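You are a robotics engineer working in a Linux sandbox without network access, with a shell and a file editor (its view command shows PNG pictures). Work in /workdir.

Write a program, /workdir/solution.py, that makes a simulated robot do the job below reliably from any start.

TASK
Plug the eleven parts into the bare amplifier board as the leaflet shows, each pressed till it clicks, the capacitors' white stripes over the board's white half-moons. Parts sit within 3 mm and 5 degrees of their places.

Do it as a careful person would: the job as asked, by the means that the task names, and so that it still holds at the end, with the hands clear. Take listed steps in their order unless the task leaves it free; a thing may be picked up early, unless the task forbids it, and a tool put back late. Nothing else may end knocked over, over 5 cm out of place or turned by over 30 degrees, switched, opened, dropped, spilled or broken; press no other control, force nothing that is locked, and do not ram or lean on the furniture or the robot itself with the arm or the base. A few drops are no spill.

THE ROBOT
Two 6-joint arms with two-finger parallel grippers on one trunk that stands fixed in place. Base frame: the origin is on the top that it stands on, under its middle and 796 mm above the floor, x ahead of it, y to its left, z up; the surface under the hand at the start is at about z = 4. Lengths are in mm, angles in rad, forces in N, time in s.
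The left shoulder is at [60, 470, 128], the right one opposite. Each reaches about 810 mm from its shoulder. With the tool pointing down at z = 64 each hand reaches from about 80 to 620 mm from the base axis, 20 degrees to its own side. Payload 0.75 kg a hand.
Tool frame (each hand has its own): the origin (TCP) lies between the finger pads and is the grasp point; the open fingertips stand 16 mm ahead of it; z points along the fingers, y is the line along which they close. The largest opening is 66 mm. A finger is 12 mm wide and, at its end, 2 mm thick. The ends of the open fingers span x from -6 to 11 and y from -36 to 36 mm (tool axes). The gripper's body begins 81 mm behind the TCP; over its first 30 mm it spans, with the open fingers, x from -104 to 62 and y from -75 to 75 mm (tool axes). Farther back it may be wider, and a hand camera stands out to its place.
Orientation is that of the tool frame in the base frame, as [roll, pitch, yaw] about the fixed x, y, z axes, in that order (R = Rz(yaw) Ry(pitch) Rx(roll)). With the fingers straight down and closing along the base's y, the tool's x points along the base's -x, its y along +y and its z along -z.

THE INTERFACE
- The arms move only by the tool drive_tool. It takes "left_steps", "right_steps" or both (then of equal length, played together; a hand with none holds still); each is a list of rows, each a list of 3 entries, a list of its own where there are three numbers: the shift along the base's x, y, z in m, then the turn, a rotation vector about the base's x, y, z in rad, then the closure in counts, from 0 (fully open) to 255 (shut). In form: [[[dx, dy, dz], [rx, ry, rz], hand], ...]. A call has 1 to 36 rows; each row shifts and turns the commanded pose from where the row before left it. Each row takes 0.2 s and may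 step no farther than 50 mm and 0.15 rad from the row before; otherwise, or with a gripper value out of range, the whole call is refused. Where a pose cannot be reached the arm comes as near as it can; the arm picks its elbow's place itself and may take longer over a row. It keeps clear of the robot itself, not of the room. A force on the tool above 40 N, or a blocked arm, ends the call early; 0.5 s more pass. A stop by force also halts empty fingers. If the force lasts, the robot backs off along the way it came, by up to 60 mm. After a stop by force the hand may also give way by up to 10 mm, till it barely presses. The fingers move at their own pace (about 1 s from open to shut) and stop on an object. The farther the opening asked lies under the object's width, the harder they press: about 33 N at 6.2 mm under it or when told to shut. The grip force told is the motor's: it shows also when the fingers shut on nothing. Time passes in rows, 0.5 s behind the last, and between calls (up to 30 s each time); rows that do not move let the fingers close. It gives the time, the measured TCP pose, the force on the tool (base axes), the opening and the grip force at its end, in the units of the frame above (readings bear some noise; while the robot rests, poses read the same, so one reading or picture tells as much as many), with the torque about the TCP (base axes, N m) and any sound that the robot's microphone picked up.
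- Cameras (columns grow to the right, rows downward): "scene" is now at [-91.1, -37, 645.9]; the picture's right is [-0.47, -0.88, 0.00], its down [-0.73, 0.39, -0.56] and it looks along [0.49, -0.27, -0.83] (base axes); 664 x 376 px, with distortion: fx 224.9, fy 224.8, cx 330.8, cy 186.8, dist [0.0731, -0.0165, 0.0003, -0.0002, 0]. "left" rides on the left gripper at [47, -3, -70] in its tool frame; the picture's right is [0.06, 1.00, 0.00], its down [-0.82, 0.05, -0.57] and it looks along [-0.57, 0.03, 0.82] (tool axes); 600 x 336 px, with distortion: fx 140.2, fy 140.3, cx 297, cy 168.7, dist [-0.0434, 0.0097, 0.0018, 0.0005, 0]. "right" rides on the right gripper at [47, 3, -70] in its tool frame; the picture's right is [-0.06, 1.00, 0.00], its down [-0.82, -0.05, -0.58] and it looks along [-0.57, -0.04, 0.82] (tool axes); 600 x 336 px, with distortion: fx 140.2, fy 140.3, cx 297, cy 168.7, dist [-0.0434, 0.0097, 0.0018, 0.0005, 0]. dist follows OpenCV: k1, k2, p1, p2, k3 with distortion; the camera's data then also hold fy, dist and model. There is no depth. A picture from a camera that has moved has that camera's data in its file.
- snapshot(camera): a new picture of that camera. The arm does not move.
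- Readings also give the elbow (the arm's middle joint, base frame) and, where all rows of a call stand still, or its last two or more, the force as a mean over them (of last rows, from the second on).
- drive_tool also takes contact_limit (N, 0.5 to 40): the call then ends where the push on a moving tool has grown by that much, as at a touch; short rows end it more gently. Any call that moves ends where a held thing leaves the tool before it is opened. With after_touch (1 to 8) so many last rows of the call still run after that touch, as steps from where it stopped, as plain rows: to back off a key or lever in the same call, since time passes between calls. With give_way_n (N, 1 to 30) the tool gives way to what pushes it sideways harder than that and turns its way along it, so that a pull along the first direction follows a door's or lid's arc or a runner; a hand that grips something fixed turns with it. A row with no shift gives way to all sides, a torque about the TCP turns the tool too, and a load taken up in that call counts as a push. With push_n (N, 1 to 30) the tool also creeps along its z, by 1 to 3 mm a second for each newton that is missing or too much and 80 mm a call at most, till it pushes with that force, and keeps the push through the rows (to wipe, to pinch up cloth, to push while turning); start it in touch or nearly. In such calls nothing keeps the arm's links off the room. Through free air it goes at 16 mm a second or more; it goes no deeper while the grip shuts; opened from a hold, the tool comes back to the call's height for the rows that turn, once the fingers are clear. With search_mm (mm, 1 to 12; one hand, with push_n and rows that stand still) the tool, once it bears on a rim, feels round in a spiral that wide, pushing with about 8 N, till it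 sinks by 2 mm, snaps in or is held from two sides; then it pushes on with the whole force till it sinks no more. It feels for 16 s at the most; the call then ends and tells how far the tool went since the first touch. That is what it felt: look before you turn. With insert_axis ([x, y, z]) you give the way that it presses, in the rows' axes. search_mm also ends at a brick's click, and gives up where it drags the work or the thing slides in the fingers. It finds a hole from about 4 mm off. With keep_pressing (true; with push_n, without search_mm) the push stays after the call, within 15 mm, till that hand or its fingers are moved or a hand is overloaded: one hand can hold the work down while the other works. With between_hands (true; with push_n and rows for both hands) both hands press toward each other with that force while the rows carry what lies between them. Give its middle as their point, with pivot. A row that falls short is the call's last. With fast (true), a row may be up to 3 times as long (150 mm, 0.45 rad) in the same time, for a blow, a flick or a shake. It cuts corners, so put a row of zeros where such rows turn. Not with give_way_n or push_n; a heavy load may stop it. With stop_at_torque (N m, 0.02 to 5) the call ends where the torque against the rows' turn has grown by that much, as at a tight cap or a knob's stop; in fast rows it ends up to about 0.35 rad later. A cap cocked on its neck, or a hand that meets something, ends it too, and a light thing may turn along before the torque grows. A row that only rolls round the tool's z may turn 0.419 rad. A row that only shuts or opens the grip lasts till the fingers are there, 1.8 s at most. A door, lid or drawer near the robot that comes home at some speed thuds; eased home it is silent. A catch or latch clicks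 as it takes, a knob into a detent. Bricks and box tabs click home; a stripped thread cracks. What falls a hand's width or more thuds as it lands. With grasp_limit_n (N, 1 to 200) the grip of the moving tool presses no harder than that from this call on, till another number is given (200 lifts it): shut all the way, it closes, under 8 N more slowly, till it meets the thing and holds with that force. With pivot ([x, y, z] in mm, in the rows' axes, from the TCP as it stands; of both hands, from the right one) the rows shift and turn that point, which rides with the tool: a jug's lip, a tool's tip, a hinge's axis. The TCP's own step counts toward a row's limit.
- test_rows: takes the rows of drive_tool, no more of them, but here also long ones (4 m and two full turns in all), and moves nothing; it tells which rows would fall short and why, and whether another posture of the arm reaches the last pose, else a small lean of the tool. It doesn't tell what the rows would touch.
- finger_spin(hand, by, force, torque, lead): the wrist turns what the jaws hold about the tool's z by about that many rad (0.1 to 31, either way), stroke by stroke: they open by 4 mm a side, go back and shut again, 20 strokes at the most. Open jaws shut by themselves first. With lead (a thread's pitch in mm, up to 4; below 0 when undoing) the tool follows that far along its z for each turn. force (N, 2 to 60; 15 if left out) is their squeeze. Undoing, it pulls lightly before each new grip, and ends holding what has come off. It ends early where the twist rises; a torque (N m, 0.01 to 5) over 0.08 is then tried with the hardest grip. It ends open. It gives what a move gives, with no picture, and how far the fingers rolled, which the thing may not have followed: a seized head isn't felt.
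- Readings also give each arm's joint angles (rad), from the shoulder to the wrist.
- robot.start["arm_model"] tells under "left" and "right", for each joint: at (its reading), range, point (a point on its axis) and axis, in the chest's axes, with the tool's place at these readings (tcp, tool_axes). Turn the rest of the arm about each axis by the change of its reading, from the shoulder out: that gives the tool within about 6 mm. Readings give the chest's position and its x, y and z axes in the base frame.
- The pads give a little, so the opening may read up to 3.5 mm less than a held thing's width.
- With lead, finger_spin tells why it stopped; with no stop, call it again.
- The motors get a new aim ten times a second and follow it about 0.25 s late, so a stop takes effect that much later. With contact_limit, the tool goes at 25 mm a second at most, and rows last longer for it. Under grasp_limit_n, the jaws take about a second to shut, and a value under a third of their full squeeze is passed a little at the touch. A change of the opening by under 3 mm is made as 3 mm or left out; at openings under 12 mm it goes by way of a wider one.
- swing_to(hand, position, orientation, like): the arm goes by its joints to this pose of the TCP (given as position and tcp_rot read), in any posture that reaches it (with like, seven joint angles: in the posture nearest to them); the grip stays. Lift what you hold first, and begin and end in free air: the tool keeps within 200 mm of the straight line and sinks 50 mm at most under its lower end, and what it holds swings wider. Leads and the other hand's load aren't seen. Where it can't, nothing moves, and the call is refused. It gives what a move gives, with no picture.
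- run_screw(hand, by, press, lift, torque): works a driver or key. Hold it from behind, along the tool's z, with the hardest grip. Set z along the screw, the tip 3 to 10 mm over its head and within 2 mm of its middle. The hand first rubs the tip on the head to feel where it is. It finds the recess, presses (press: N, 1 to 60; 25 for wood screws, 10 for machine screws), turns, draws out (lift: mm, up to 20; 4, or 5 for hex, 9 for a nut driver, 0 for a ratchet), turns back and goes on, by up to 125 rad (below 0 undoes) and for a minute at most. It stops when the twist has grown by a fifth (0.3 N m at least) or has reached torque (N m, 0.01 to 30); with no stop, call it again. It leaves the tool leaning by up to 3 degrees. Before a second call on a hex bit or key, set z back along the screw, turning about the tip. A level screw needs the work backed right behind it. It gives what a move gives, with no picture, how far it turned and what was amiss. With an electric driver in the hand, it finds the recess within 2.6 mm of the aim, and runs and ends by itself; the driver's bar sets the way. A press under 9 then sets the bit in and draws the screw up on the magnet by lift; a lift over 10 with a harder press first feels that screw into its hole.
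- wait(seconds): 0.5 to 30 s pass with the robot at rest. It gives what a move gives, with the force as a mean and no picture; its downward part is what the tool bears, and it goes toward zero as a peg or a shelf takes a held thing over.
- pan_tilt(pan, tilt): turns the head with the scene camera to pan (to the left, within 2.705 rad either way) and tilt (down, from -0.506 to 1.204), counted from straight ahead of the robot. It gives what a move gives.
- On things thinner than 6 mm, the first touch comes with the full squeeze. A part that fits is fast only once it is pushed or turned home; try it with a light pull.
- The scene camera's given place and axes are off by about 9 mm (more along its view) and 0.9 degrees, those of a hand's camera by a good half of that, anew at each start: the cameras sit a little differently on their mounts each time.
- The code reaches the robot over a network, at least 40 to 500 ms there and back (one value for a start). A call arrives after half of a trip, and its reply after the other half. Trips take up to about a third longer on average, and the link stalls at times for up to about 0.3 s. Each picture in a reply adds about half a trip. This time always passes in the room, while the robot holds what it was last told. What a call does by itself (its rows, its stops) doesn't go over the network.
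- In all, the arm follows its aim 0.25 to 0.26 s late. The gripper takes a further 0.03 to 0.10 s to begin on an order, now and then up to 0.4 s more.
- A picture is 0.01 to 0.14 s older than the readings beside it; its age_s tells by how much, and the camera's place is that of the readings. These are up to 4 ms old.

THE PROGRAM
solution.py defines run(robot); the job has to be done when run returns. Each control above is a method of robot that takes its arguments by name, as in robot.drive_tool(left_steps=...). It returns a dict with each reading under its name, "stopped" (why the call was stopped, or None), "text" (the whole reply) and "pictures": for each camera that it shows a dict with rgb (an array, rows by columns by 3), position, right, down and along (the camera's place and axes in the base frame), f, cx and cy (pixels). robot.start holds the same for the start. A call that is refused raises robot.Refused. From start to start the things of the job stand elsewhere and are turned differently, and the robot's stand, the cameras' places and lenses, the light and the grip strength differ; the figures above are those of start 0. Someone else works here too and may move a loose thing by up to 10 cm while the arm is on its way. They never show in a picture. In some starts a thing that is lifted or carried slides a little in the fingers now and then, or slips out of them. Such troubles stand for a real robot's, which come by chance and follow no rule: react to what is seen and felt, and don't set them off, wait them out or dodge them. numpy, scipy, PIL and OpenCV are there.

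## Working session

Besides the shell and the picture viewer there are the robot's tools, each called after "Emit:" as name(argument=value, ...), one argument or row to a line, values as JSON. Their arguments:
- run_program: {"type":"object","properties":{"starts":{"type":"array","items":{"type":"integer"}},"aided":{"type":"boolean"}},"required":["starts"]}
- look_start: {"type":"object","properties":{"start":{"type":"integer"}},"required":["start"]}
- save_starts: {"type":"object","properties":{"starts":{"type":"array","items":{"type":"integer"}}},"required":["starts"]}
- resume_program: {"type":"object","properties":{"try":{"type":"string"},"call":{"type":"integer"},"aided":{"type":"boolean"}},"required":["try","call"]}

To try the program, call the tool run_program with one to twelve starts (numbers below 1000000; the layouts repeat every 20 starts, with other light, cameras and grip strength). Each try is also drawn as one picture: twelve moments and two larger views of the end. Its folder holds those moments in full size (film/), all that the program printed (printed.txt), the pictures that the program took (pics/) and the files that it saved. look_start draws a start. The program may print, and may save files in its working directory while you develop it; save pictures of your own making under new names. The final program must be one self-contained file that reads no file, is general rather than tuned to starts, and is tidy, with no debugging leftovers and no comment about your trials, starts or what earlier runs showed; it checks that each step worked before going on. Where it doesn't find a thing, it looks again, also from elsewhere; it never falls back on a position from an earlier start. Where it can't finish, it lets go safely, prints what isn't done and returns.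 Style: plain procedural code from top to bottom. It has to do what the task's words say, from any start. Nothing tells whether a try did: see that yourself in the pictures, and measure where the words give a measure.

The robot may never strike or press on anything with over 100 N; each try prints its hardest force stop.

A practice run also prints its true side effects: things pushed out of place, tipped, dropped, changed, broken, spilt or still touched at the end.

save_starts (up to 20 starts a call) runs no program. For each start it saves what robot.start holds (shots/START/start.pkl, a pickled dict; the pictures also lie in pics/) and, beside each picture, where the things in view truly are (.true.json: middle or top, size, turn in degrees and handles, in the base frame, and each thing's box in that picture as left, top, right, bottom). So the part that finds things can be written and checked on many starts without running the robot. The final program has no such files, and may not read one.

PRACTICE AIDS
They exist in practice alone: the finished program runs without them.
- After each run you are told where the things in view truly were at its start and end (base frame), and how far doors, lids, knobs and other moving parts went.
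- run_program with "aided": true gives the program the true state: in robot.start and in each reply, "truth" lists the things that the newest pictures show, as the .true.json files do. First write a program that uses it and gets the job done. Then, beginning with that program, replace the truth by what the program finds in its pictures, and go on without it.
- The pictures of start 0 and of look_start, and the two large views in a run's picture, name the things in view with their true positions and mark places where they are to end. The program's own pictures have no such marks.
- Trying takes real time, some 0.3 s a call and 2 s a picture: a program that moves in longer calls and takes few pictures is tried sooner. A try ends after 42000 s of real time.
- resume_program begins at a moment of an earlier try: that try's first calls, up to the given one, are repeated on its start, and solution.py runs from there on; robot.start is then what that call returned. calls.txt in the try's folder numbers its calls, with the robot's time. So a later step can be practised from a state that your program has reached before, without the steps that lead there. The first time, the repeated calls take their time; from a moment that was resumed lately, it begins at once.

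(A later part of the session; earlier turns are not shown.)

```bash
cd /workdir; cat ps.sh tq.sh; ./ps.sh 015_start124
```

```text
#!/bin/bash
# ps.sh RUN : one line per pick
grep -E "> pick|< pick = False|> put|poke|bear .* (16|21|26|30|34|42) =|snap|pop|press_on_top|> look_round|> set_aside|stopped|Error|travel failed" runs/$1/trace.txt | awk '
/> pick/{split($5,a,"@"); k=a[1]; h="?"; if($0~/ left /)h="l"; if($0~/ right /)h="r"; match($0,/\]\/[0-9]+\//); printf "\n%s %ds %s%s/%s", $1,$2,k,substr($0,RSTART+1,RLENGTH-2),h; next}
/< pick = False/{printf " MISS"; next}
/> put/{printf " >%s:", substr($6,1,2); next}
/> press_on_top/{printf " TOP:"; next}
/> look_round/{printf " LOOK"; next}
/> set_aside/{printf " ASIDE"; next}
/travel failed/{printf " tf"; next}
/stopped/{printf " STOP"; next}
/Error/{printf " ERR"; next}
/poke/{match($0,/ z [-0-9.]+/); z=substr($0,RSTART+3,RLENGTH-3); printf " %s", z; next}
/bear/{match($0,/\] [0-9]+ =/); F=substr($0,RSTART+2,RLENGTH-4); printf " B%s", F; next}
/snap/{printf " SNAP"} /pop/{printf " POP"}'; echo
#!/bin/bash
# tq.sh RUN A B [pattern] : very compact trace
awk -v a=$2 -v b=$3 '($1+0>=a && $1+0<=b && $1 ~ /^[0-9]+$/)' runs/$1/trace.txt | grep -E "${4:-.}" | grep -vE "locate_board|< fill|bear .*\] 0 =" | sed -E 's/ +/ /g; s/\[ /[/g; s/ \]/]/g; s/^([0-9]+) [0-9.]+ (- )?/\1 /; s/ ?view( [A-Za-z]+)? = None//; s/ toolx.*//; s/(poke|work_in) [a-z]+ [a-z]+T[^]]*\]\/[-0-9]+\/[-0-9]+/\1/; s/poke.* = /poke /; s/bear [a-z]+ \[[^]]*\]/B/; s/ = True moved//; s/dict view \[[^]]*\]//; s/-0\.([] ])/0\1/g; s/([0-9])\.([] ])/\1\2/g; s/ F \[[^,]*, [^,]*, ([-0-9]+)[^]]*\]/ F\1/; s/measure_grip [a-z]+/grip/; s/ n[0-9]+//; s/refit [a-z]+ ?@T[^]]*\][^ ]* \[view\]( 0.[0-9]+)? =/refit/; s/track_board view/tb/; s/lower miss (\[[^]]*\]).*/miss \1/; s/set_opening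 [a-z]+ /open /; s/= True //' | cut -c1-135

78 189s termi/0/r >bo: 5.8 1.4 B16 SNAP B21
103 239s termi/88/l >ta:
127 294s termi/89/l >sl: 4.8 0.2
151 346s termi/0/r >bo: 5.0 1.7 B16 B21 SNAP B26
176 405s relay/0/r >bo: 6.2 5.1 B16 B21 SNAP B26
206 459s relay/0/l >bo: 6.0 4.9 B16 SNAP B21
245 552s film/91/r >ta:
276 643s film/89/l >sl: 4.5 0.1
300 693s film/0/r >bo: 5.6 3.5 B16 B16 SNAP B21
328 754s choke/0/r >bo: 6.1 1.5 SNAP B16
357 823s blue/90/r >gr:
385 910s blue/90/r >sl: 6.2 0.4
408 961s blue/0/r >bo: 5.7 3.9 SNAP B16
431 1004s coole/0/r >bo: 7.9 5.9 5.9 5.7 5.6 5.7 5.1 4.3 >bo: 3.0 2.9 5.9 5.6 4.4 B16 B16 B21 B26 B26 B30 TOP: B16 B21 B26 B26 B26 B30 STOP B34 TOP: B16
522 1187s coole/0/r MISS LOOK
585 1367s coole/88/l MISS
613 1472s coole/82/r MISS
628 1513s coole/172/r MISS
645 1568s coole/84/l MISS LOOK LOOK
739 1832s trans/91/r >sl: 6.4 0.5
764 1894s trans/0/r
```

```bash
cd /workdir; cat src/65_handle.py
```

```text
# ---------------------------------------------------------------- taking parts

SHOVE = 21.0  # a third of it is the way up to the touch


def holding(hand):
    return ARM[hand]['held'] is not None


def roomy_opening(part, tool, width):
    """The widest opening, up to well over a part's width, that leaves the fingers clear at a pose."""
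    heights = widened(height_map(part), 3)
    return width + next((room for room in (16, 11) if headroom(heights, tool, finger_points(width + room)) > 1), GRIP_ROOM)


def clamped(hand, form, in_hand):
    """Where the fingers have a part once they have shut on it. Held by its ends, it has its top against one of them."""
    if abs(in_hand[1, 2]) > 0.7:
        side = np.sign(in_hand[1, 2])
        top = (side * apply(in_hand, form['hull'])[:, 1]).max()
        return shift(y=side * ((ARM[hand]['opening'] + PAD_GIVE) / 2 - top)) @ in_hand
    across = in_hand[1, :3] * (1, 1, 0)
    if not form['round']:
        across *= abs(across) == abs(across).max()
    square = pose(turn=np.cross(in_hand[:3, :3] @ across / np.linalg.norm(across), (0, 1, 0)))
    in_hand = shift(*CONTACT) @ square @ shift(*-CONTACT) @ in_hand
    in_hand[1, 3] = 0
    return in_hand


def measure_grip(hand, view, slides=(-4, -2, 2, 4), leaning=False):
    """Corrects the held part's pose in the fingers from a picture, trying also whether it has slid by so much.

    One picture tells its distance and lean poorly. So it keeps its place along the part's plumb, which is the line of sight
    till the part has borne on something, and its lean changes only where that is asked for and fits plainly better.
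    """
    part = ARM[hand]['held']
    form, prior, across = part['shape'], clamped(hand, part['shape'], part['in hand']), np.cross((0, 1, 0), part['plumb'])
    close = dict(view, camera=ARM[hand]['eye'])
    pieces = [patch(close, apply(prior, form['middle']), np.linalg.norm(form['size']) / 2 + 14, shade=0.35)]
    rolling = prior[:3, 2] * 0.1 * (form['kind'] in STRIPED and not part['straight'])

    def best_fit(slides, leans, sliding, tilting):
        starts = [pose(CONTACT + slide * across, (0, lean, 0)) @ shift(*-CONTACT) @ prior
                  for slide, lean in itertools.product(slides, leans)]
        spreads = np.r_[np.diag((0.02, 0.2, 0.02, 0.002, tilting, 0.002)), [(*sliding * across, 0, 0, 0), (0, 0, 0, *rolling)]]
        placed, verdict = best_match(pieces, form, prior, spreads, starts, 0.2)
        return placed, verdict[1] / max(verdict[2], 1)

    placed, misfit = best_fit(slides, [0], 2, 0.001)
    if leaning:
        leant, less = best_fit((-3, 0, 3), (-0.2, 0, 0.2), 3, 0.15)
        if less < 0.8 * misfit and difference(form, placed, leant)[1] > 0.07:
            placed = leant
    part['in hand'] = placed


def settle(hand, goal, height, depth=0.0):
    """Lowers the tool to a pose, again with a corrected aim while it misses; tells whether it got near.

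    With a depth it aims so far under the pose, to set something down.
    """
    correction, part = np.zeros(3), ARM[hand]['held']
    for gain in (0.7, 0.5, 0.4, 0.3):
        if not lower(hand, shift(*correction) @ goal, height, depth) or ARM[hand]['held'] is not part:
            return False
        miss = apply(tool_pose(hand), CONTACT) - apply(goal, CONTACT)
        if np.hypot(*miss[:2]) < 1.5 and (depth or abs(miss[2]) < 1.5):
            break
        correction -= gain * np.clip(miss, -3, 3) * (1, 1, not depth)
    return np.linalg.norm(miss) < 3 + depth


def approach(part, hand, goal):
    """Brings the open fingers round a part, by way of two looks at it; tells whether they got there."""
    form, fingers = part['shape'], finger_points(ARM[hand]['opening'])
    clear = max(apply(part['pose'], form['hull'])[:, 2].max() - apply(goal, fingers)[:, 2].min(),
                -headroom(widened(height_map(), 3), goal, fingers))
    if not travel(hand, over(hand, goal, clear + 20)):
        return False
    for height in (clear + 6, None):
        before = part['pose'] @ shift(*form['middle'])
        if not refit(part, [look(hand)]):
            return False
        yaw = twist(part['pose'] @ inverse(before))[5]
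        goal = pose(middle_of(part), (0, 0, yaw)) @ shift(*-before[:3, 3]) @ goal
        if height is not None:
            follow(hand, line(hand, shift(z=height) @ goal), 12)
    return settle(hand, goal, clear + 1)


def pick(part, hand, grasp, width):
    """Takes a part by a grasp and lifts it; tells whether the hand holds it."""
    form = part['shape']
    call_up(hand)
    set_opening(hand, roomy_opening(part, part['pose'] @ grasp, width))
    if approach(part, hand, part['pose'] @ grasp):
        placed, stands = part['pose'], [stand for stand in WORLD['stands'] if lies_on(stand, middle_of(part))]
        part['straight'] = part['straight'] and upright(placed) and len(stands) > 0
        if part['straight'] and form['round']:
            placed = placed @ turn('z', (heading(inverse(placed) @ stands[0]['pose']) + 90) % 180 - 90)
        set_opening(hand, 0)
        least, most = (-PIN_LENGTH - 1.7, 3.5) if abs(grasp[2, 1]) > 0.7 else (-1.7, 1.7)  # a finger may get between the pins
        if least < ARM[hand]['opening'] + PAD_GIVE - width < most:
            sight_line = CONTACT - ARM[hand]['eye'][:3, 3]
            part.update({'in hand': clamped(hand, form, inverse(tool_pose(hand)) @ placed), 'plumb': sight_line / np.linalg.norm(sight_line),
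                         'pose': None, 'site': None, 'failed': [], 'inspected': False})
            part['visited'].append(placed)
            ARM[hand]['held'] = part
            rise(hand)
            return holding(hand)
        set_opening(hand, max(width, ARM[hand]['opening']) + GRIP_ROOM)
    part['failed'].append((hand, grasp))
    part['sure'] = False
    rise(hand)
    return False


def shove(fixture, side):
    """Pushes a stand or the board's holder a little way with the shut fingertips, from its side at this angle.

    The aim leads the tool by 12 mm at most, so the soft arm gives up where something holds against it.
    """
    frame = fixture['pose'] @ turn('z', side)
    edge, away = apply(turn('z', -side), fixture['shape']['hull'])[:, 0].max(), -frame[:3, 0]
    options = corners(range(-45, 46, 15), range(0, 360, 90), (0, -20, 20))
    goals = np.array([frame @ shift(edge + 12, along, -6) @ attitude(yaw) @ turn('y', pitch) @ shift(*-TIP) for along, yaw, pitch in options])
    costs = np.array([awkwardness(hand, goals) for hand in HANDS]) + (options[:, 0] / 40) ** 2 + abs(options[:, 2]) / 100 \
        + crowding(goals, np.full(len(goals), -GRIP_ROOM), clearance_maps(None))
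    if costs.min() > 4:
        return
    which, index = np.unravel_index(np.argmin(costs), costs.shape)
    hand, goal, gone = HANDS[which], goals[index], 0.0
    call_up(hand)
    set_opening(hand, 0)
    if travel(hand, over(hand, goal, 25)) and settle(hand, goal, 12):
        for _ in range(6):
            follow(hand, line(hand, shift(*away * min(gone + 12, SHOVE + 4)) @ goal), 4.5)
            before, gone = gone, (tool_pose(hand) - goal)[:3, 3] @ away
            if not before + 1 < gone < SHOVE - 2:
                break
        follow(hand, line(hand, shift(*away * (gone - 4)) @ goal), 4.5)
    rise(hand)


def make_room(part):
    """Pushes off the holder and the stands where they hem a part in, twice each at most; tells whether there was any to push."""
    pushed = False
    for number, fixture in enumerate(fixtures()):
        x, y, _ = apply(inverse(fixture['pose']), middle_of(part))
        beyond = np.abs((x, y)) - fixture['shape']['hull'].max(0)[:2]
        if 0 < beyond.max() < 28 and WORLD['shoves'].count(number) < 2:
            WORLD['shoves'].append(number)
            shove(fixture, 90 * np.sign(y) if beyond[1] > beyond[0] else 180 * (x < 0))
            part['failed'], WORLD['stale'], pushed = [], True, True
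    return pushed


# ---------------------------------------------------------------- placing parts

POKES = 7
POKE_FORCE = 10
# The pins of these parts stick from the mouth of their holes on; the others drop in loosely.
TIGHT = ('relay', 'film capacitor', 'blue capacitor', 'tall capacitor')
PRESS_FORCES = (16, 21, 26, 30, 34, 42)


def let_go(hand):
    """Opens the fingers without a load on them, and lifts the hand clear."""
    part = ARM[hand]['held']
    bear(hand, CONTACT, 0)
    part['pose'], ARM[hand]['held'] = tool_pose(hand) @ part['in hand'], None
    width = ARM[hand]['opening'] + PAD_GIVE
    set_opening(hand, min(roomy_opening(part, tool_pose(hand), width), width + 11))
    rise(hand)


def set_aside(hand):
    """Lays the held part on a free spot of the table, whichever way it is held."""
    part = ARM[hand]['held']
    for spot in sorted(table_spots(widened(height_map(), 12)), key=lambda spot: -spot[1] * SIDE[hand]):
        goal = shift(*spot) @ DOWN
        goal[2, 3] += spot[2] - apply(goal, hand_points(hand))[:, 2].min()
        if holding(hand) and travel(hand, over(hand, goal, 20)):
            lower(hand, goal, 3, 4)
            break
    if holding(hand):
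        let_go(hand)
    part.update(sure=False, straight=False)


def tool_at(hand, place, offset=np.eye(4)):
    return place_pose(place) @ offset @ inverse(ARM[hand]['held']['in hand'])


def clearance(hand, place):
    """The height of the held part's pins over the top of a place."""
    return apply(tool_pose(hand) @ ARM[hand]['held']['in hand'], (0, 0, -PIN_LENGTH))[2] - place_pose(place)[2, 3]


def sight(hand, place, reach):
    """Measures the grip and the place in a new picture; tells whether the place was found."""
    view = look(hand)
    measure_grip(hand, view, [slide for slide in (-4, -2, 2, 4) if abs(slide) < reach])
    if place['kind'] == 'board':
        return track_board(view, reach)
    return place['kind'] == 'table' or track_stand(place['stand'], view, place_pose(place)[:3, 3])


def hover(hand, place):
    return travel(hand, over(hand, tool_at(hand, place), 30)) and holding(hand)


def push(hand, place, force):
    """Pushes the held part down; gives how far it sank."""
    part, before = ARM[hand]['held'], clearance(hand, place)
    bear(hand, part['in hand'][:3, 3], force)
    return before - clearance(hand, place) if holding(hand) else 0.0


def poke(hand, place, offset, height=2.5):
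    """Sets the held part's pins down at an offset (x, y and yaw) from a place. Gives the offset at which they came down."""
    part = ARM[hand]['held']
    lower(hand, tool_at(hand, place, pose((*offset[:2], PIN_LENGTH), (0, 0, offset[2]))), height, 1)
    landed = inverse(place_pose(place)) @ tool_pose(hand) @ part['in hand']
    if holding(hand):
        push(hand, place, POKE_FORCE)
    return np.r_[apply(landed, (0, 0, -PIN_LENGTH))[:2], np.radians(heading(landed))]


def chances(form, place, misses, softness):
    """How likely the pins are to go in where they miss their place by so much in x, y and yaw."""
    across = abs(misses[..., 0]) + abs(misses[..., 2]) * form['tips'][1, 1]
    distance = np.hypot(across, misses[..., 1]) if place['kind'] == 'board' else across - 0.4
    return 0.45 - 0.45 * np.tanh((distance - 0.9) / softness)


def touch_off(hand, place):
    """Sets the pins down beside their place, which tells how far they stand out of the hand. Gives the miss, or None.

    A height that is far from the one expected is tried again on the other side.
    """
    part, heights = ARM[hand]['held'], widened(height_map(), 1.5)
    points = np.r_[finger_points(ARM[hand]['opening']), apply(part['in hand'], part['shape']['body'])]
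    reach, touches = 4.2 if place['kind'] == 'board' else 5.5, []
    for aside in sorted((reach, -reach), key=lambda x: -headroom(heights, tool_at(hand, place, shift(x)), points)):
        miss = poke(hand, place, (aside, 0, 0), 4) - (aside, 0, 0)
        for _ in range(3):
            if not holding(hand) or clearance(hand, place) > -1.3 or push(hand, place, POKE_FORCE) < 0.7:
                break
        if not holding(hand):
            return None
        touches.append((clearance(hand, place), miss, tool_pose(hand)))
        if abs(touches[-1][0]) < 2.2:
            break
    excess, miss, tool = min(touches, key=lambda touch: abs(touch[0]))
    if not (-11 if abs(touches[0][0] - touches[-1][0]) < 1 else -5.5) < excess < 14:
        return None
    part.update({'in hand': inverse(tool) @ shift(z=-excess) @ tool @ part['in hand'], 'plumb': tool[2, :3]})
    return miss


def anchored(hand, force):
    """Twists the held part to and fro under a push; tells whether it resists as pins in their holes do."""
    part, torques = ARM[hand]['held'], []
    lever = part['shape']['tips'][1, 1]
    for share in (1, -2, 1):
        bear(hand, part['in hand'][:3, 3], force, share * 20 / lever)
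        torques.append(ARM[hand]['torque'])
    return holding(hand) and torques[1] - torques[0] > 0.021 * lever


def work_in(hand, place, rim):
    """Works pins that seem to have caught their holes further in, too gently to slide in the grip; tells whether they are in."""
    snaps, tight = WORLD['snaps'], ARM[hand]['held']['shape']['kind'] in TIGHT

    def sunk():
        return rim - clearance(hand, place) if holding(hand) else 0.0

    def push_on(force):
        while holding(hand) and WORLD['snaps'] == snaps and sunk() < 2.8 and push(hand, place, force) > 0.4:
            pass

    push_on(14)
    if tight and holding(hand) and sunk() < 2.8:
        caught = anchored(hand, 15)
        push_on(17)
        return sunk() > (0.8 if caught else 2.2)
    return sunk() > 2.8


def feel_in(hand, place):
    """Pokes the held part's pins at their holes or slot till they sink in; tells whether they did.

    Each poke goes where the holes most likely are, given the spots at which the pins have met the rim.
    """
    part, snaps, on_board = ARM[hand]['held'], WORLD['snaps'], place['kind'] == 'board'
    miss = touch_off(hand, place)
    if miss is None or WORLD['snaps'] > snaps:
        return WORLD['snaps'] > snaps
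    sight(hand, place, 3)
    rims, correction = [0.0], -0.5 * miss
    spreads = 0.5 if on_board else 1.2, 0.5, 0.04 if part['shape']['round'] and not part['straight'] else 0.01
    spots = np.random.default_rng(0).standard_t(3, (1500, 3)) * spreads
    weights = np.ones(len(spots))
    for _ in range(POKES):
        target = spots[np.argmax(chances(part['shape'], place, spots[:300, None] - spots, 0.7) @ weights)]
        landed = poke(hand, place, target + correction)
        if not holding(hand):
            return False
        sunk = np.median(rims) - clearance(hand, place)
        if sunk > (2.8 if on_board else 1.6) or (on_board and sunk > 0.55 and work_in(hand, place, np.median(rims))):
            return True
        if not holding(hand):
            return False
        rims += [clearance(hand, place)] if sunk < 0.55 else []
        weights *= 1 - chances(part['shape'], place, landed - spots, 0.3) * (1 if sunk < 0.55 else 0.5)
        correction += (target - landed) * max(1 / (len(rims) + 1), 0.2)
    return False


def press(hand, point, forces, lowest):
    """Pushes a point of the tool down till there is a click, harder each time that it stalls, but not under a level."""
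    snaps, anchor = WORLD['snaps'], apply(tool_pose(hand), point)
    for force in forces:
        for _ in range(4):
            before = apply(tool_pose(hand), point)[2]
            if WORLD['snaps'] > snaps or before < lowest or not bear(hand, point, force, anchor=anchor):
                return
            if before - apply(tool_pose(hand), point)[2] < 0.6:
                break


def put(hand, place):
    """Brings the held part to a place and lets go of it there; tells whether that was done."""
    part, snaps, pops = ARM[hand]['held'], WORLD['snaps'], WORLD['pops']
    on_board, standing = place['kind'] == 'board', place['kind'] in ('board', 'slot')
    if not hover(hand, place):
        return False
    if not sight(hand, place, 12) and not (on_board and locate_board(hand) and holding(hand) and hover(hand, place)):
        WORLD['stale'] = True
        return False
    down = feel_in(hand, place) if standing else settle(hand, tool_at(hand, place), 3, 4)
    if down and standing and WORLD['snaps'] == snaps:
        press(hand, part['in hand'][:3, 3], PRESS_FORCES[:4] if on_board else [7], place_pose(place)[2, 3] - 1.5)
    if down and on_board and holding(hand) and WORLD['snaps'] == snaps and part['shape']['kind'] in STRIPED:
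        down = anchored(hand, POKE_FORCE) or WORLD['snaps'] > snaps
    if not (down and holding(hand)):
        rise(hand)
        if holding(hand):
            measure_grip(hand, look(hand), leaning=standing)
        return False
    let_go(hand)
    part.update(site=place.get('site'), fast=WORLD['snaps'] - snaps > WORLD['pops'] - pops, sure=standing)
    if on_board:
        part['pose'] = place_pose(place)
    elif standing:
        part['sure'] = refit(part, [look(hand)])
    return True


def press_on_top(part):
    """Presses a part that stands in its holes with a fingertip on each side of its pins; tells whether it clicked.

    Where the fingertips meet nothing, the part counts as lost.
    """
    hand, top, snaps = 'right', shift(z=part['shape']['size'][2]), WORLD['snaps']
    stance = part['shape']['size'][0] - 8
    tools = np.array([attitude(yaw, pitch) @ shift(*-TIP) for yaw, pitch in itertools.product(range(-180, 180, 30), (0, -12, 12))])
    goals = part['pose'] @ top @ tools
    costs = awkwardness(hand, goals) + crowding(goals, np.full(len(goals), stance), clearance_maps(part))
    tool = tools[np.argmin(costs + 10 * goals[:, 2, 2] + 0.6 * tools[:, 1, 1] ** 2)]
    call_up(hand)
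    set_opening(hand, stance)
    if not travel(hand, over(hand, part['pose'] @ top @ tool, 25)):
        return False
    track_board(look(hand), 12)
    seated = part['pose'] @ top
    settle(hand, shift(z=7) @ seated @ tool, 3)
    for level in (3.5, 1, -1.5, -4):
        follow(hand, line(hand, shift(z=level) @ seated @ tool), 4.5)
        height = apply(tool_pose(hand), TIP)[2] - seated[2, 3]
        if height > level + 1.3:
            break
    if -2.5 < height < 8:
        press(hand, TIP, PRESS_FORCES, seated[2, 3] - 2.5)
    else:
        part.update(pose=None, site=None, fast=False)
        WORLD['stale'] = True
    rise(hand)
    return WORLD['snaps'] > snaps
```

```bash
cd /workdir; cat src/70_main.py; ./tq.sh 015_start124 428 530
```

```text
# ---------------------------------------------------------------- the job

# The parts that are easiest to make out come first, so that they are not taken for others.
KINDS = ('terminal', 'terminal', 'relay', 'relay', 'transformer', 'film capacitor', 'choke', 'blue capacitor',
         'tall capacitor', 'tall capacitor', 'cooler')
TRIES = 12


def start_up(robot):
    """Parks both arms out of the scene camera's way."""
    WORLD.clear()
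    WORLD.update(robot=robot, stands=[], snaps=0, pops=0, rounds=0, stale=False, shoves=[])
    WORLD['parts'] = [{'shape': SHAPES[kind], 'pose': None, 'site': None, 'fast': False, 'straight': True, 'inspected': False,
                       'failed': [], 'visited': []} for kind in KINDS]
    for hand in HANDS:
        ARM[hand] = {'errors': np.zeros(len(ARM_ERRORS)), 'eye': CAMERA_MOUNTS[hand], 'tint': np.ones(3, np.float32),
                     'closure': 0, 'held': None, 'sides': np.zeros(6), 'drift': DRIFT_LIMIT}
    read(robot.start)
    for hand in HANDS:
        ARM[hand]['aim'] = ARM[hand]['joints'].copy()
        swing(hand, backward(hand, parking_pose(hand)))


def explore():
    """Calibrates the arms and finds everything on the bench; tells whether that worked."""
    rough = WORLD['board'] = WORLD['bench'] = find_board()
    if rough is None:
        return False
    sightings, views = [], []
    for hand in ('right', 'left'):
        WORLD['leaflet'] = WORLD['bench'] @ shift(LEAFLET_FOOT - 10, 0, MAT_TOP)
        WORLD['heights'] = bench_map([])
        call_up(hand)
        taken = calibrate_hand(hand, sightings, rough)
        if taken is None:
            return False
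        taken += survey(hand)
        ARM[hand]['tint'] = tint(taken)
        views += taken
    take_stock([place_view(view) for view in views])
    return True


def choose(site):
    """The part to take for a site and the plan for it, or None for both. A part that lies on the board comes first."""
    loose = [part for part in WORLD['parts'] if part['shape']['kind'] == SITES[site][0] and not part['fast']]
    for part in loose:
        if part['pose'] is not None and not (part['sure'] and (upright(part['pose']) or part['inspected'])):
            inspect(part)
    return min(((part, plan(part, site)) for part in loose if part['pose'] is not None), default=(None, None),
               key=lambda choice: choice[1]['cost'] - 10 * lies_on(fixtures()[0], middle_of(choice[0])))


def deliver(hand, places):
    """Puts the held part down at the best place that will take it."""
    part = ARM[hand]['held']
    measure_grip(hand, look(hand))
    for _ in range(4):
        place = destination(hand, part, places)
        if place is None or put(hand, place) or not holding(hand):
            break
        for other in places:
            other['remaining'] += 0.6 * (np.linalg.norm(place_pose(other)[:3, 3] - place_pose(place)[:3, 3]) < 10)
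    if holding(hand):
        set_aside(hand)


def fill(site):
    """Plugs a part into a site; tells whether it clicked in."""
    searches = 0
    for _ in range(TRIES):
        if WORLD['stale']:
            look_round()
        part, way = choose(site)
        if part is not None and (way['cramped'] or len(part['failed']) > 1) and make_room(part):
            continue
        if part is None or np.isinf(way['cost']):
            searches += 1
            if searches > 3:
                break
            WORLD['stale'] = True
            continue
        if pick(part, way['hand'], way['grasp'], way['width']):
            deliver(way['hand'], way['places'])
            if part['site'] == site and not part['fast']:
                part['fast'] = press_on_top(part) or (part['site'] == site and press_on_top(part))
            if part['fast']:
                return True
    return False


def press_again():
    """Presses the plugged parts, the latest first, for as long as one that was heard to come out has not clicked again."""
    plugged = sorted((part for part in WORLD['parts'] if part['fast']), key=lambda part: -part['site'])
    for part in plugged:
        if WORLD['snaps'] - WORLD['pops'] < sum(other['fast'] for other in plugged):
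            press_on_top(part)


def open_sites():
    return [site for site in range(len(SITES)) if not any(part['fast'] and part['site'] == site for part in WORLD['parts'])]


def free_hands():
    """Lays down what the hands hold and takes them up into free air."""
    for hand in HANDS:
        rise(hand)
        if holding(hand):
            set_aside(hand)
    WORLD['stale'] = True


def run(robot):
    start_up(robot)
    if not explore():
        print('Not done: the board was not made out, so no part is plugged in.')
        return
    for _ in range(2):
        for site in open_sites():
            try:
                fill(site)
                press_again()
            except (robot.Refused, ValueError, cv2.error) as trouble:
                print('Broke off at a', SITES[site][0], '-', trouble)
                free_hands()
    for hand in HANDS:
        park(hand)
    if open_sites():
        print('Not done. Not plugged in:', ', '.join(SITES[site][0] for site in open_sites()))
428 !! right snap None 
428 B 16 [0.2 -0.3 -2.8] F21 yaw -95.8 Mz -0.06
430 open 23.70 op 23.7
431 < put 
431 > fill 7
431 plan coole@T[387.6 -360.2 16.2]/0/0 7 = plan(1.06 right w17) 
431 > pick coole@T[387.6 -360.2 16.2]/0/0 right T[3.4 0 22]/180/180 17.00
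432 open 33.00 op 32.7
435 refit True [-3.6 1 0] [0 0 1.8]TR d[2.7 -0.1 0.4] yaw 0 (-88) tilt 0/0 g1.03 m0.68
437 refit True [-8.1 -0.2 0] [0 0 0.4]TR d[10.7 0.2 0.4] yaw 0 (-88) tilt 0/0 g1.01 m0.70
438 miss [0 0.2 -0.2]
439 open 0 op 15.9
440 < pick 
441 grip [0.1 0 0] [0 0 0] op 15.9 g0.13 m0.64 TR d[11 -0.1 0.3] yaw -0 (-88) tilt 0/0
441 > put right boardT[391.3 -171.5 25.6]/0/179
443 grip view [4] = None [-4 0 -2.3] [0 0 0] op 15.9 g0.83 m1.15 TR d[-6.5 0.1 -2.7] yaw 0 (90) tilt 0/0
443 tb 12 [0 0.4 -0.1] [0 0 0.1]
446 B 10 [0.1 0.1 -0.2] F18 yaw -0.3 Mz -0.03
446 poke [4.43 0.66 0] z 7.9 F18
447 grip view [-2 2] = None [-1.7 -0.1 0] [0 0 0] op 15.9 g0.40 m1.46 TR d[-3.6 0.7 0] yaw 0 (90) tilt 0/1
447 tb 3 [-0.2 -0.2 0] [0 0 0.1]
449 B 10 [0.1 0 -0.2] F17 yaw -0.3 Mz 0.04
449 poke [-0.4 0.22 0] z 5.9 F17
451 B 10 [-0.2 -0.1 -0.4] F15 yaw 0.2 Mz -0.03
451 poke [-0.33 0.28 0] z 5.9 F15
453 B 10 [0.1 0 -0.2] F17 yaw -0.4 Mz 0.03
453 poke [0.27 0.07 -0.01] z 5.7 F17
455 B 10 [0 0 -0.3] F15 yaw -0.5 Mz -0.02
455 poke [0.47 -1.18 -0.01] z 5.6 F15
457 B 10 [0.1 -0.1 0] F14 yaw -0.2 Mz 0.01
457 poke [0.76 0.04 0] z 5.7 F14
459 B 10 [0.4 0.1 -0.5] F17 yaw -0.4 Mz -0.01
459 poke [-0.66 0.17 0] z 5.1 F17
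460 B 14 [0.2 -0.1 -0.4] F19 yaw -0.4 Mz -0.04
461 B 14 [0.1 0 -0.2] F19 yaw -0.4 Mz -0.03
461 work_in -0.20 = False 
463 B 10 [0.1 -0.1 -0.3] F15 yaw -0.4 Mz -0.02
463 poke [0 -1.81 0] z 4.3 F15
464 B 14 [0.7 -0.1 -0.9] F17 yaw -0.3 Mz -0.04
465 B 14 [0.1 0 -0.1] F17 yaw -0.3 Mz -0.03
465 work_in -0.20 = False 
467 grip [-0.1 0 0] [0 0 0] op 15.9 g0.90 m1.14 TR d[-3.7 0.3 2.6] yaw 0 (90) tilt 11/0
467 < put = False 
467 > put right boardT[391.4 -171.2 25.5]/0/179
470 grip view [4] = None [0 0 0] [0 0 0] op 15.9 g0.93 m1.42 TR d[-3.9 0.6 2.4] yaw 0 (90) tilt 12/0
470 tb 12 [0.1 0.1 0] [0 0 -0.1]
473 B 10 [-1.7 -1.2 -2.2] F12 yaw -0.5 Mz -0.04
473 poke [4.97 -0.15 0] z 3.0 F12
474 B 10 [0 -0.1 -0.2] F16 yaw -0.5 Mz 0.05
476 B 10 [-0.5 -0.3 -2] F11 yaw -0.3 Mz -0.05
476 poke [-3.76 0.44 0] z 2.9 F11
477 B 10 [0 0 -0.1] F15 yaw -0.4 Mz -0.04
478 grip view [-2 2] = None [0 0 0] [0 0 0] op 15.9 g0.61 m1.50 TR d[-3 0 0] yaw 0 (90) tilt 13/0
478 tb 3 [-0.1 0.2 -0.1] [0 0 -0.1]
480 B 10 [0.1 0.1 -0.2] F15 yaw -0.4 Mz -0.01
480 poke [-0.92 0.63 0] z 5.9 F15
482 B 10 [0.1 0 -0.2] F14 yaw -0.1 Mz 0.05
482 poke [0.8 0.23 0] z 5.6 F14
484 B 10 [0.5 0.1 -1.2] F14 yaw -0.2 Mz -0.03
484 poke [-0.67 0.28 0] z 4.4 F14
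485 B 14 [0.8 0.2 -1.3] F15 yaw -0.2 Mz -0.05
485 work_in -0.05 
486 B 16 [0.9 -0.1 -2.1] F21 yaw -0.3 Mz -0.04
487 B 16 [0 0 0] F25 yaw -0.3 Mz 0.00
488 B 21 [0 0.1 -0.1] F28 yaw -0.3 Mz 0.03
489 B 26 [-0.2 -0.1 -0.9] F28 yaw -0.2 Mz -0.02
490 B 26 [-0.1 -0.1 -0.1] F27 yaw -0.2 Mz -0.02
491 B 30 [-0.4 0.2 -1.8] F35 yaw -0.2 Mz -0.02
493 open 23.10 op 22.8
494 < put 
494 > press_on_top coole@T[391.2 -170.9 25.3]/0/179
495 open 14.00 op 13.8
498 tb 12 [0.5 -0.2 0] [0 0 -0.3]
500 miss [-0.8 -1.4 0.7]
501 miss [-2.1 0.5 0.6]
502 miss [0.4 0.3 1.4]
503 miss [0.7 -0.5 1]
506 B 16 [0.5 0 -0.3] F19 yaw -90.5 Mz 0.03
507 B 21 [1.3 -0.1 -0.4] F23 yaw -90.3 Mz 0.04
508 B 26 [4.2 -0.5 -1.9] F26 yaw -90.2 Mz 0.06
509 B 26 [2.6 -0.5 -1.3] F26 yaw -90.0 Mz 0.05
510 B 26 [0 0.2 -0.2] F30 yaw -89.8 Mz -0.03
511 B 30 [0 0 -0.1] F39 yaw -89.9 Mz -0.02
512 !! right None stopped in row 2 (right hand): the force on the tool passed its limit at 45 N (the readings are from after the 
512 B 34 = False moved [0.5 -0.2 1.6] F2 yaw -89.9 Mz 0.04
513 < press_on_top = False 
513 > press_on_top coole@T[391.3 -171.3 25.3]/0/179
514 open 14.00 op 12.4
517 tb 12 [-0.2 0.2 0.3] [0 0 0.1]
519 miss [-0.9 -0.9 0.8]
521 B 16 [-7.6 -7.2 -16.6] F1 yaw -90.3 Mz -0.03
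522 < press_on_top = False 
522 plan coole@T[391.2 -171 25.7]/0/179 7 = plan(1.12 right w17) 
522 > pick coole@T[391.2 -171 25.7]/0/179 right T[3.4 0 22]/180/180 17.00
523 open 33.00 op 32.4
526 refit False [0 0 0] [0 0 0]TR d[32.6 0.3 -11] yaw 0 (90) tilt 157/0 g0.38 m1.42
527 < pick = False 
```

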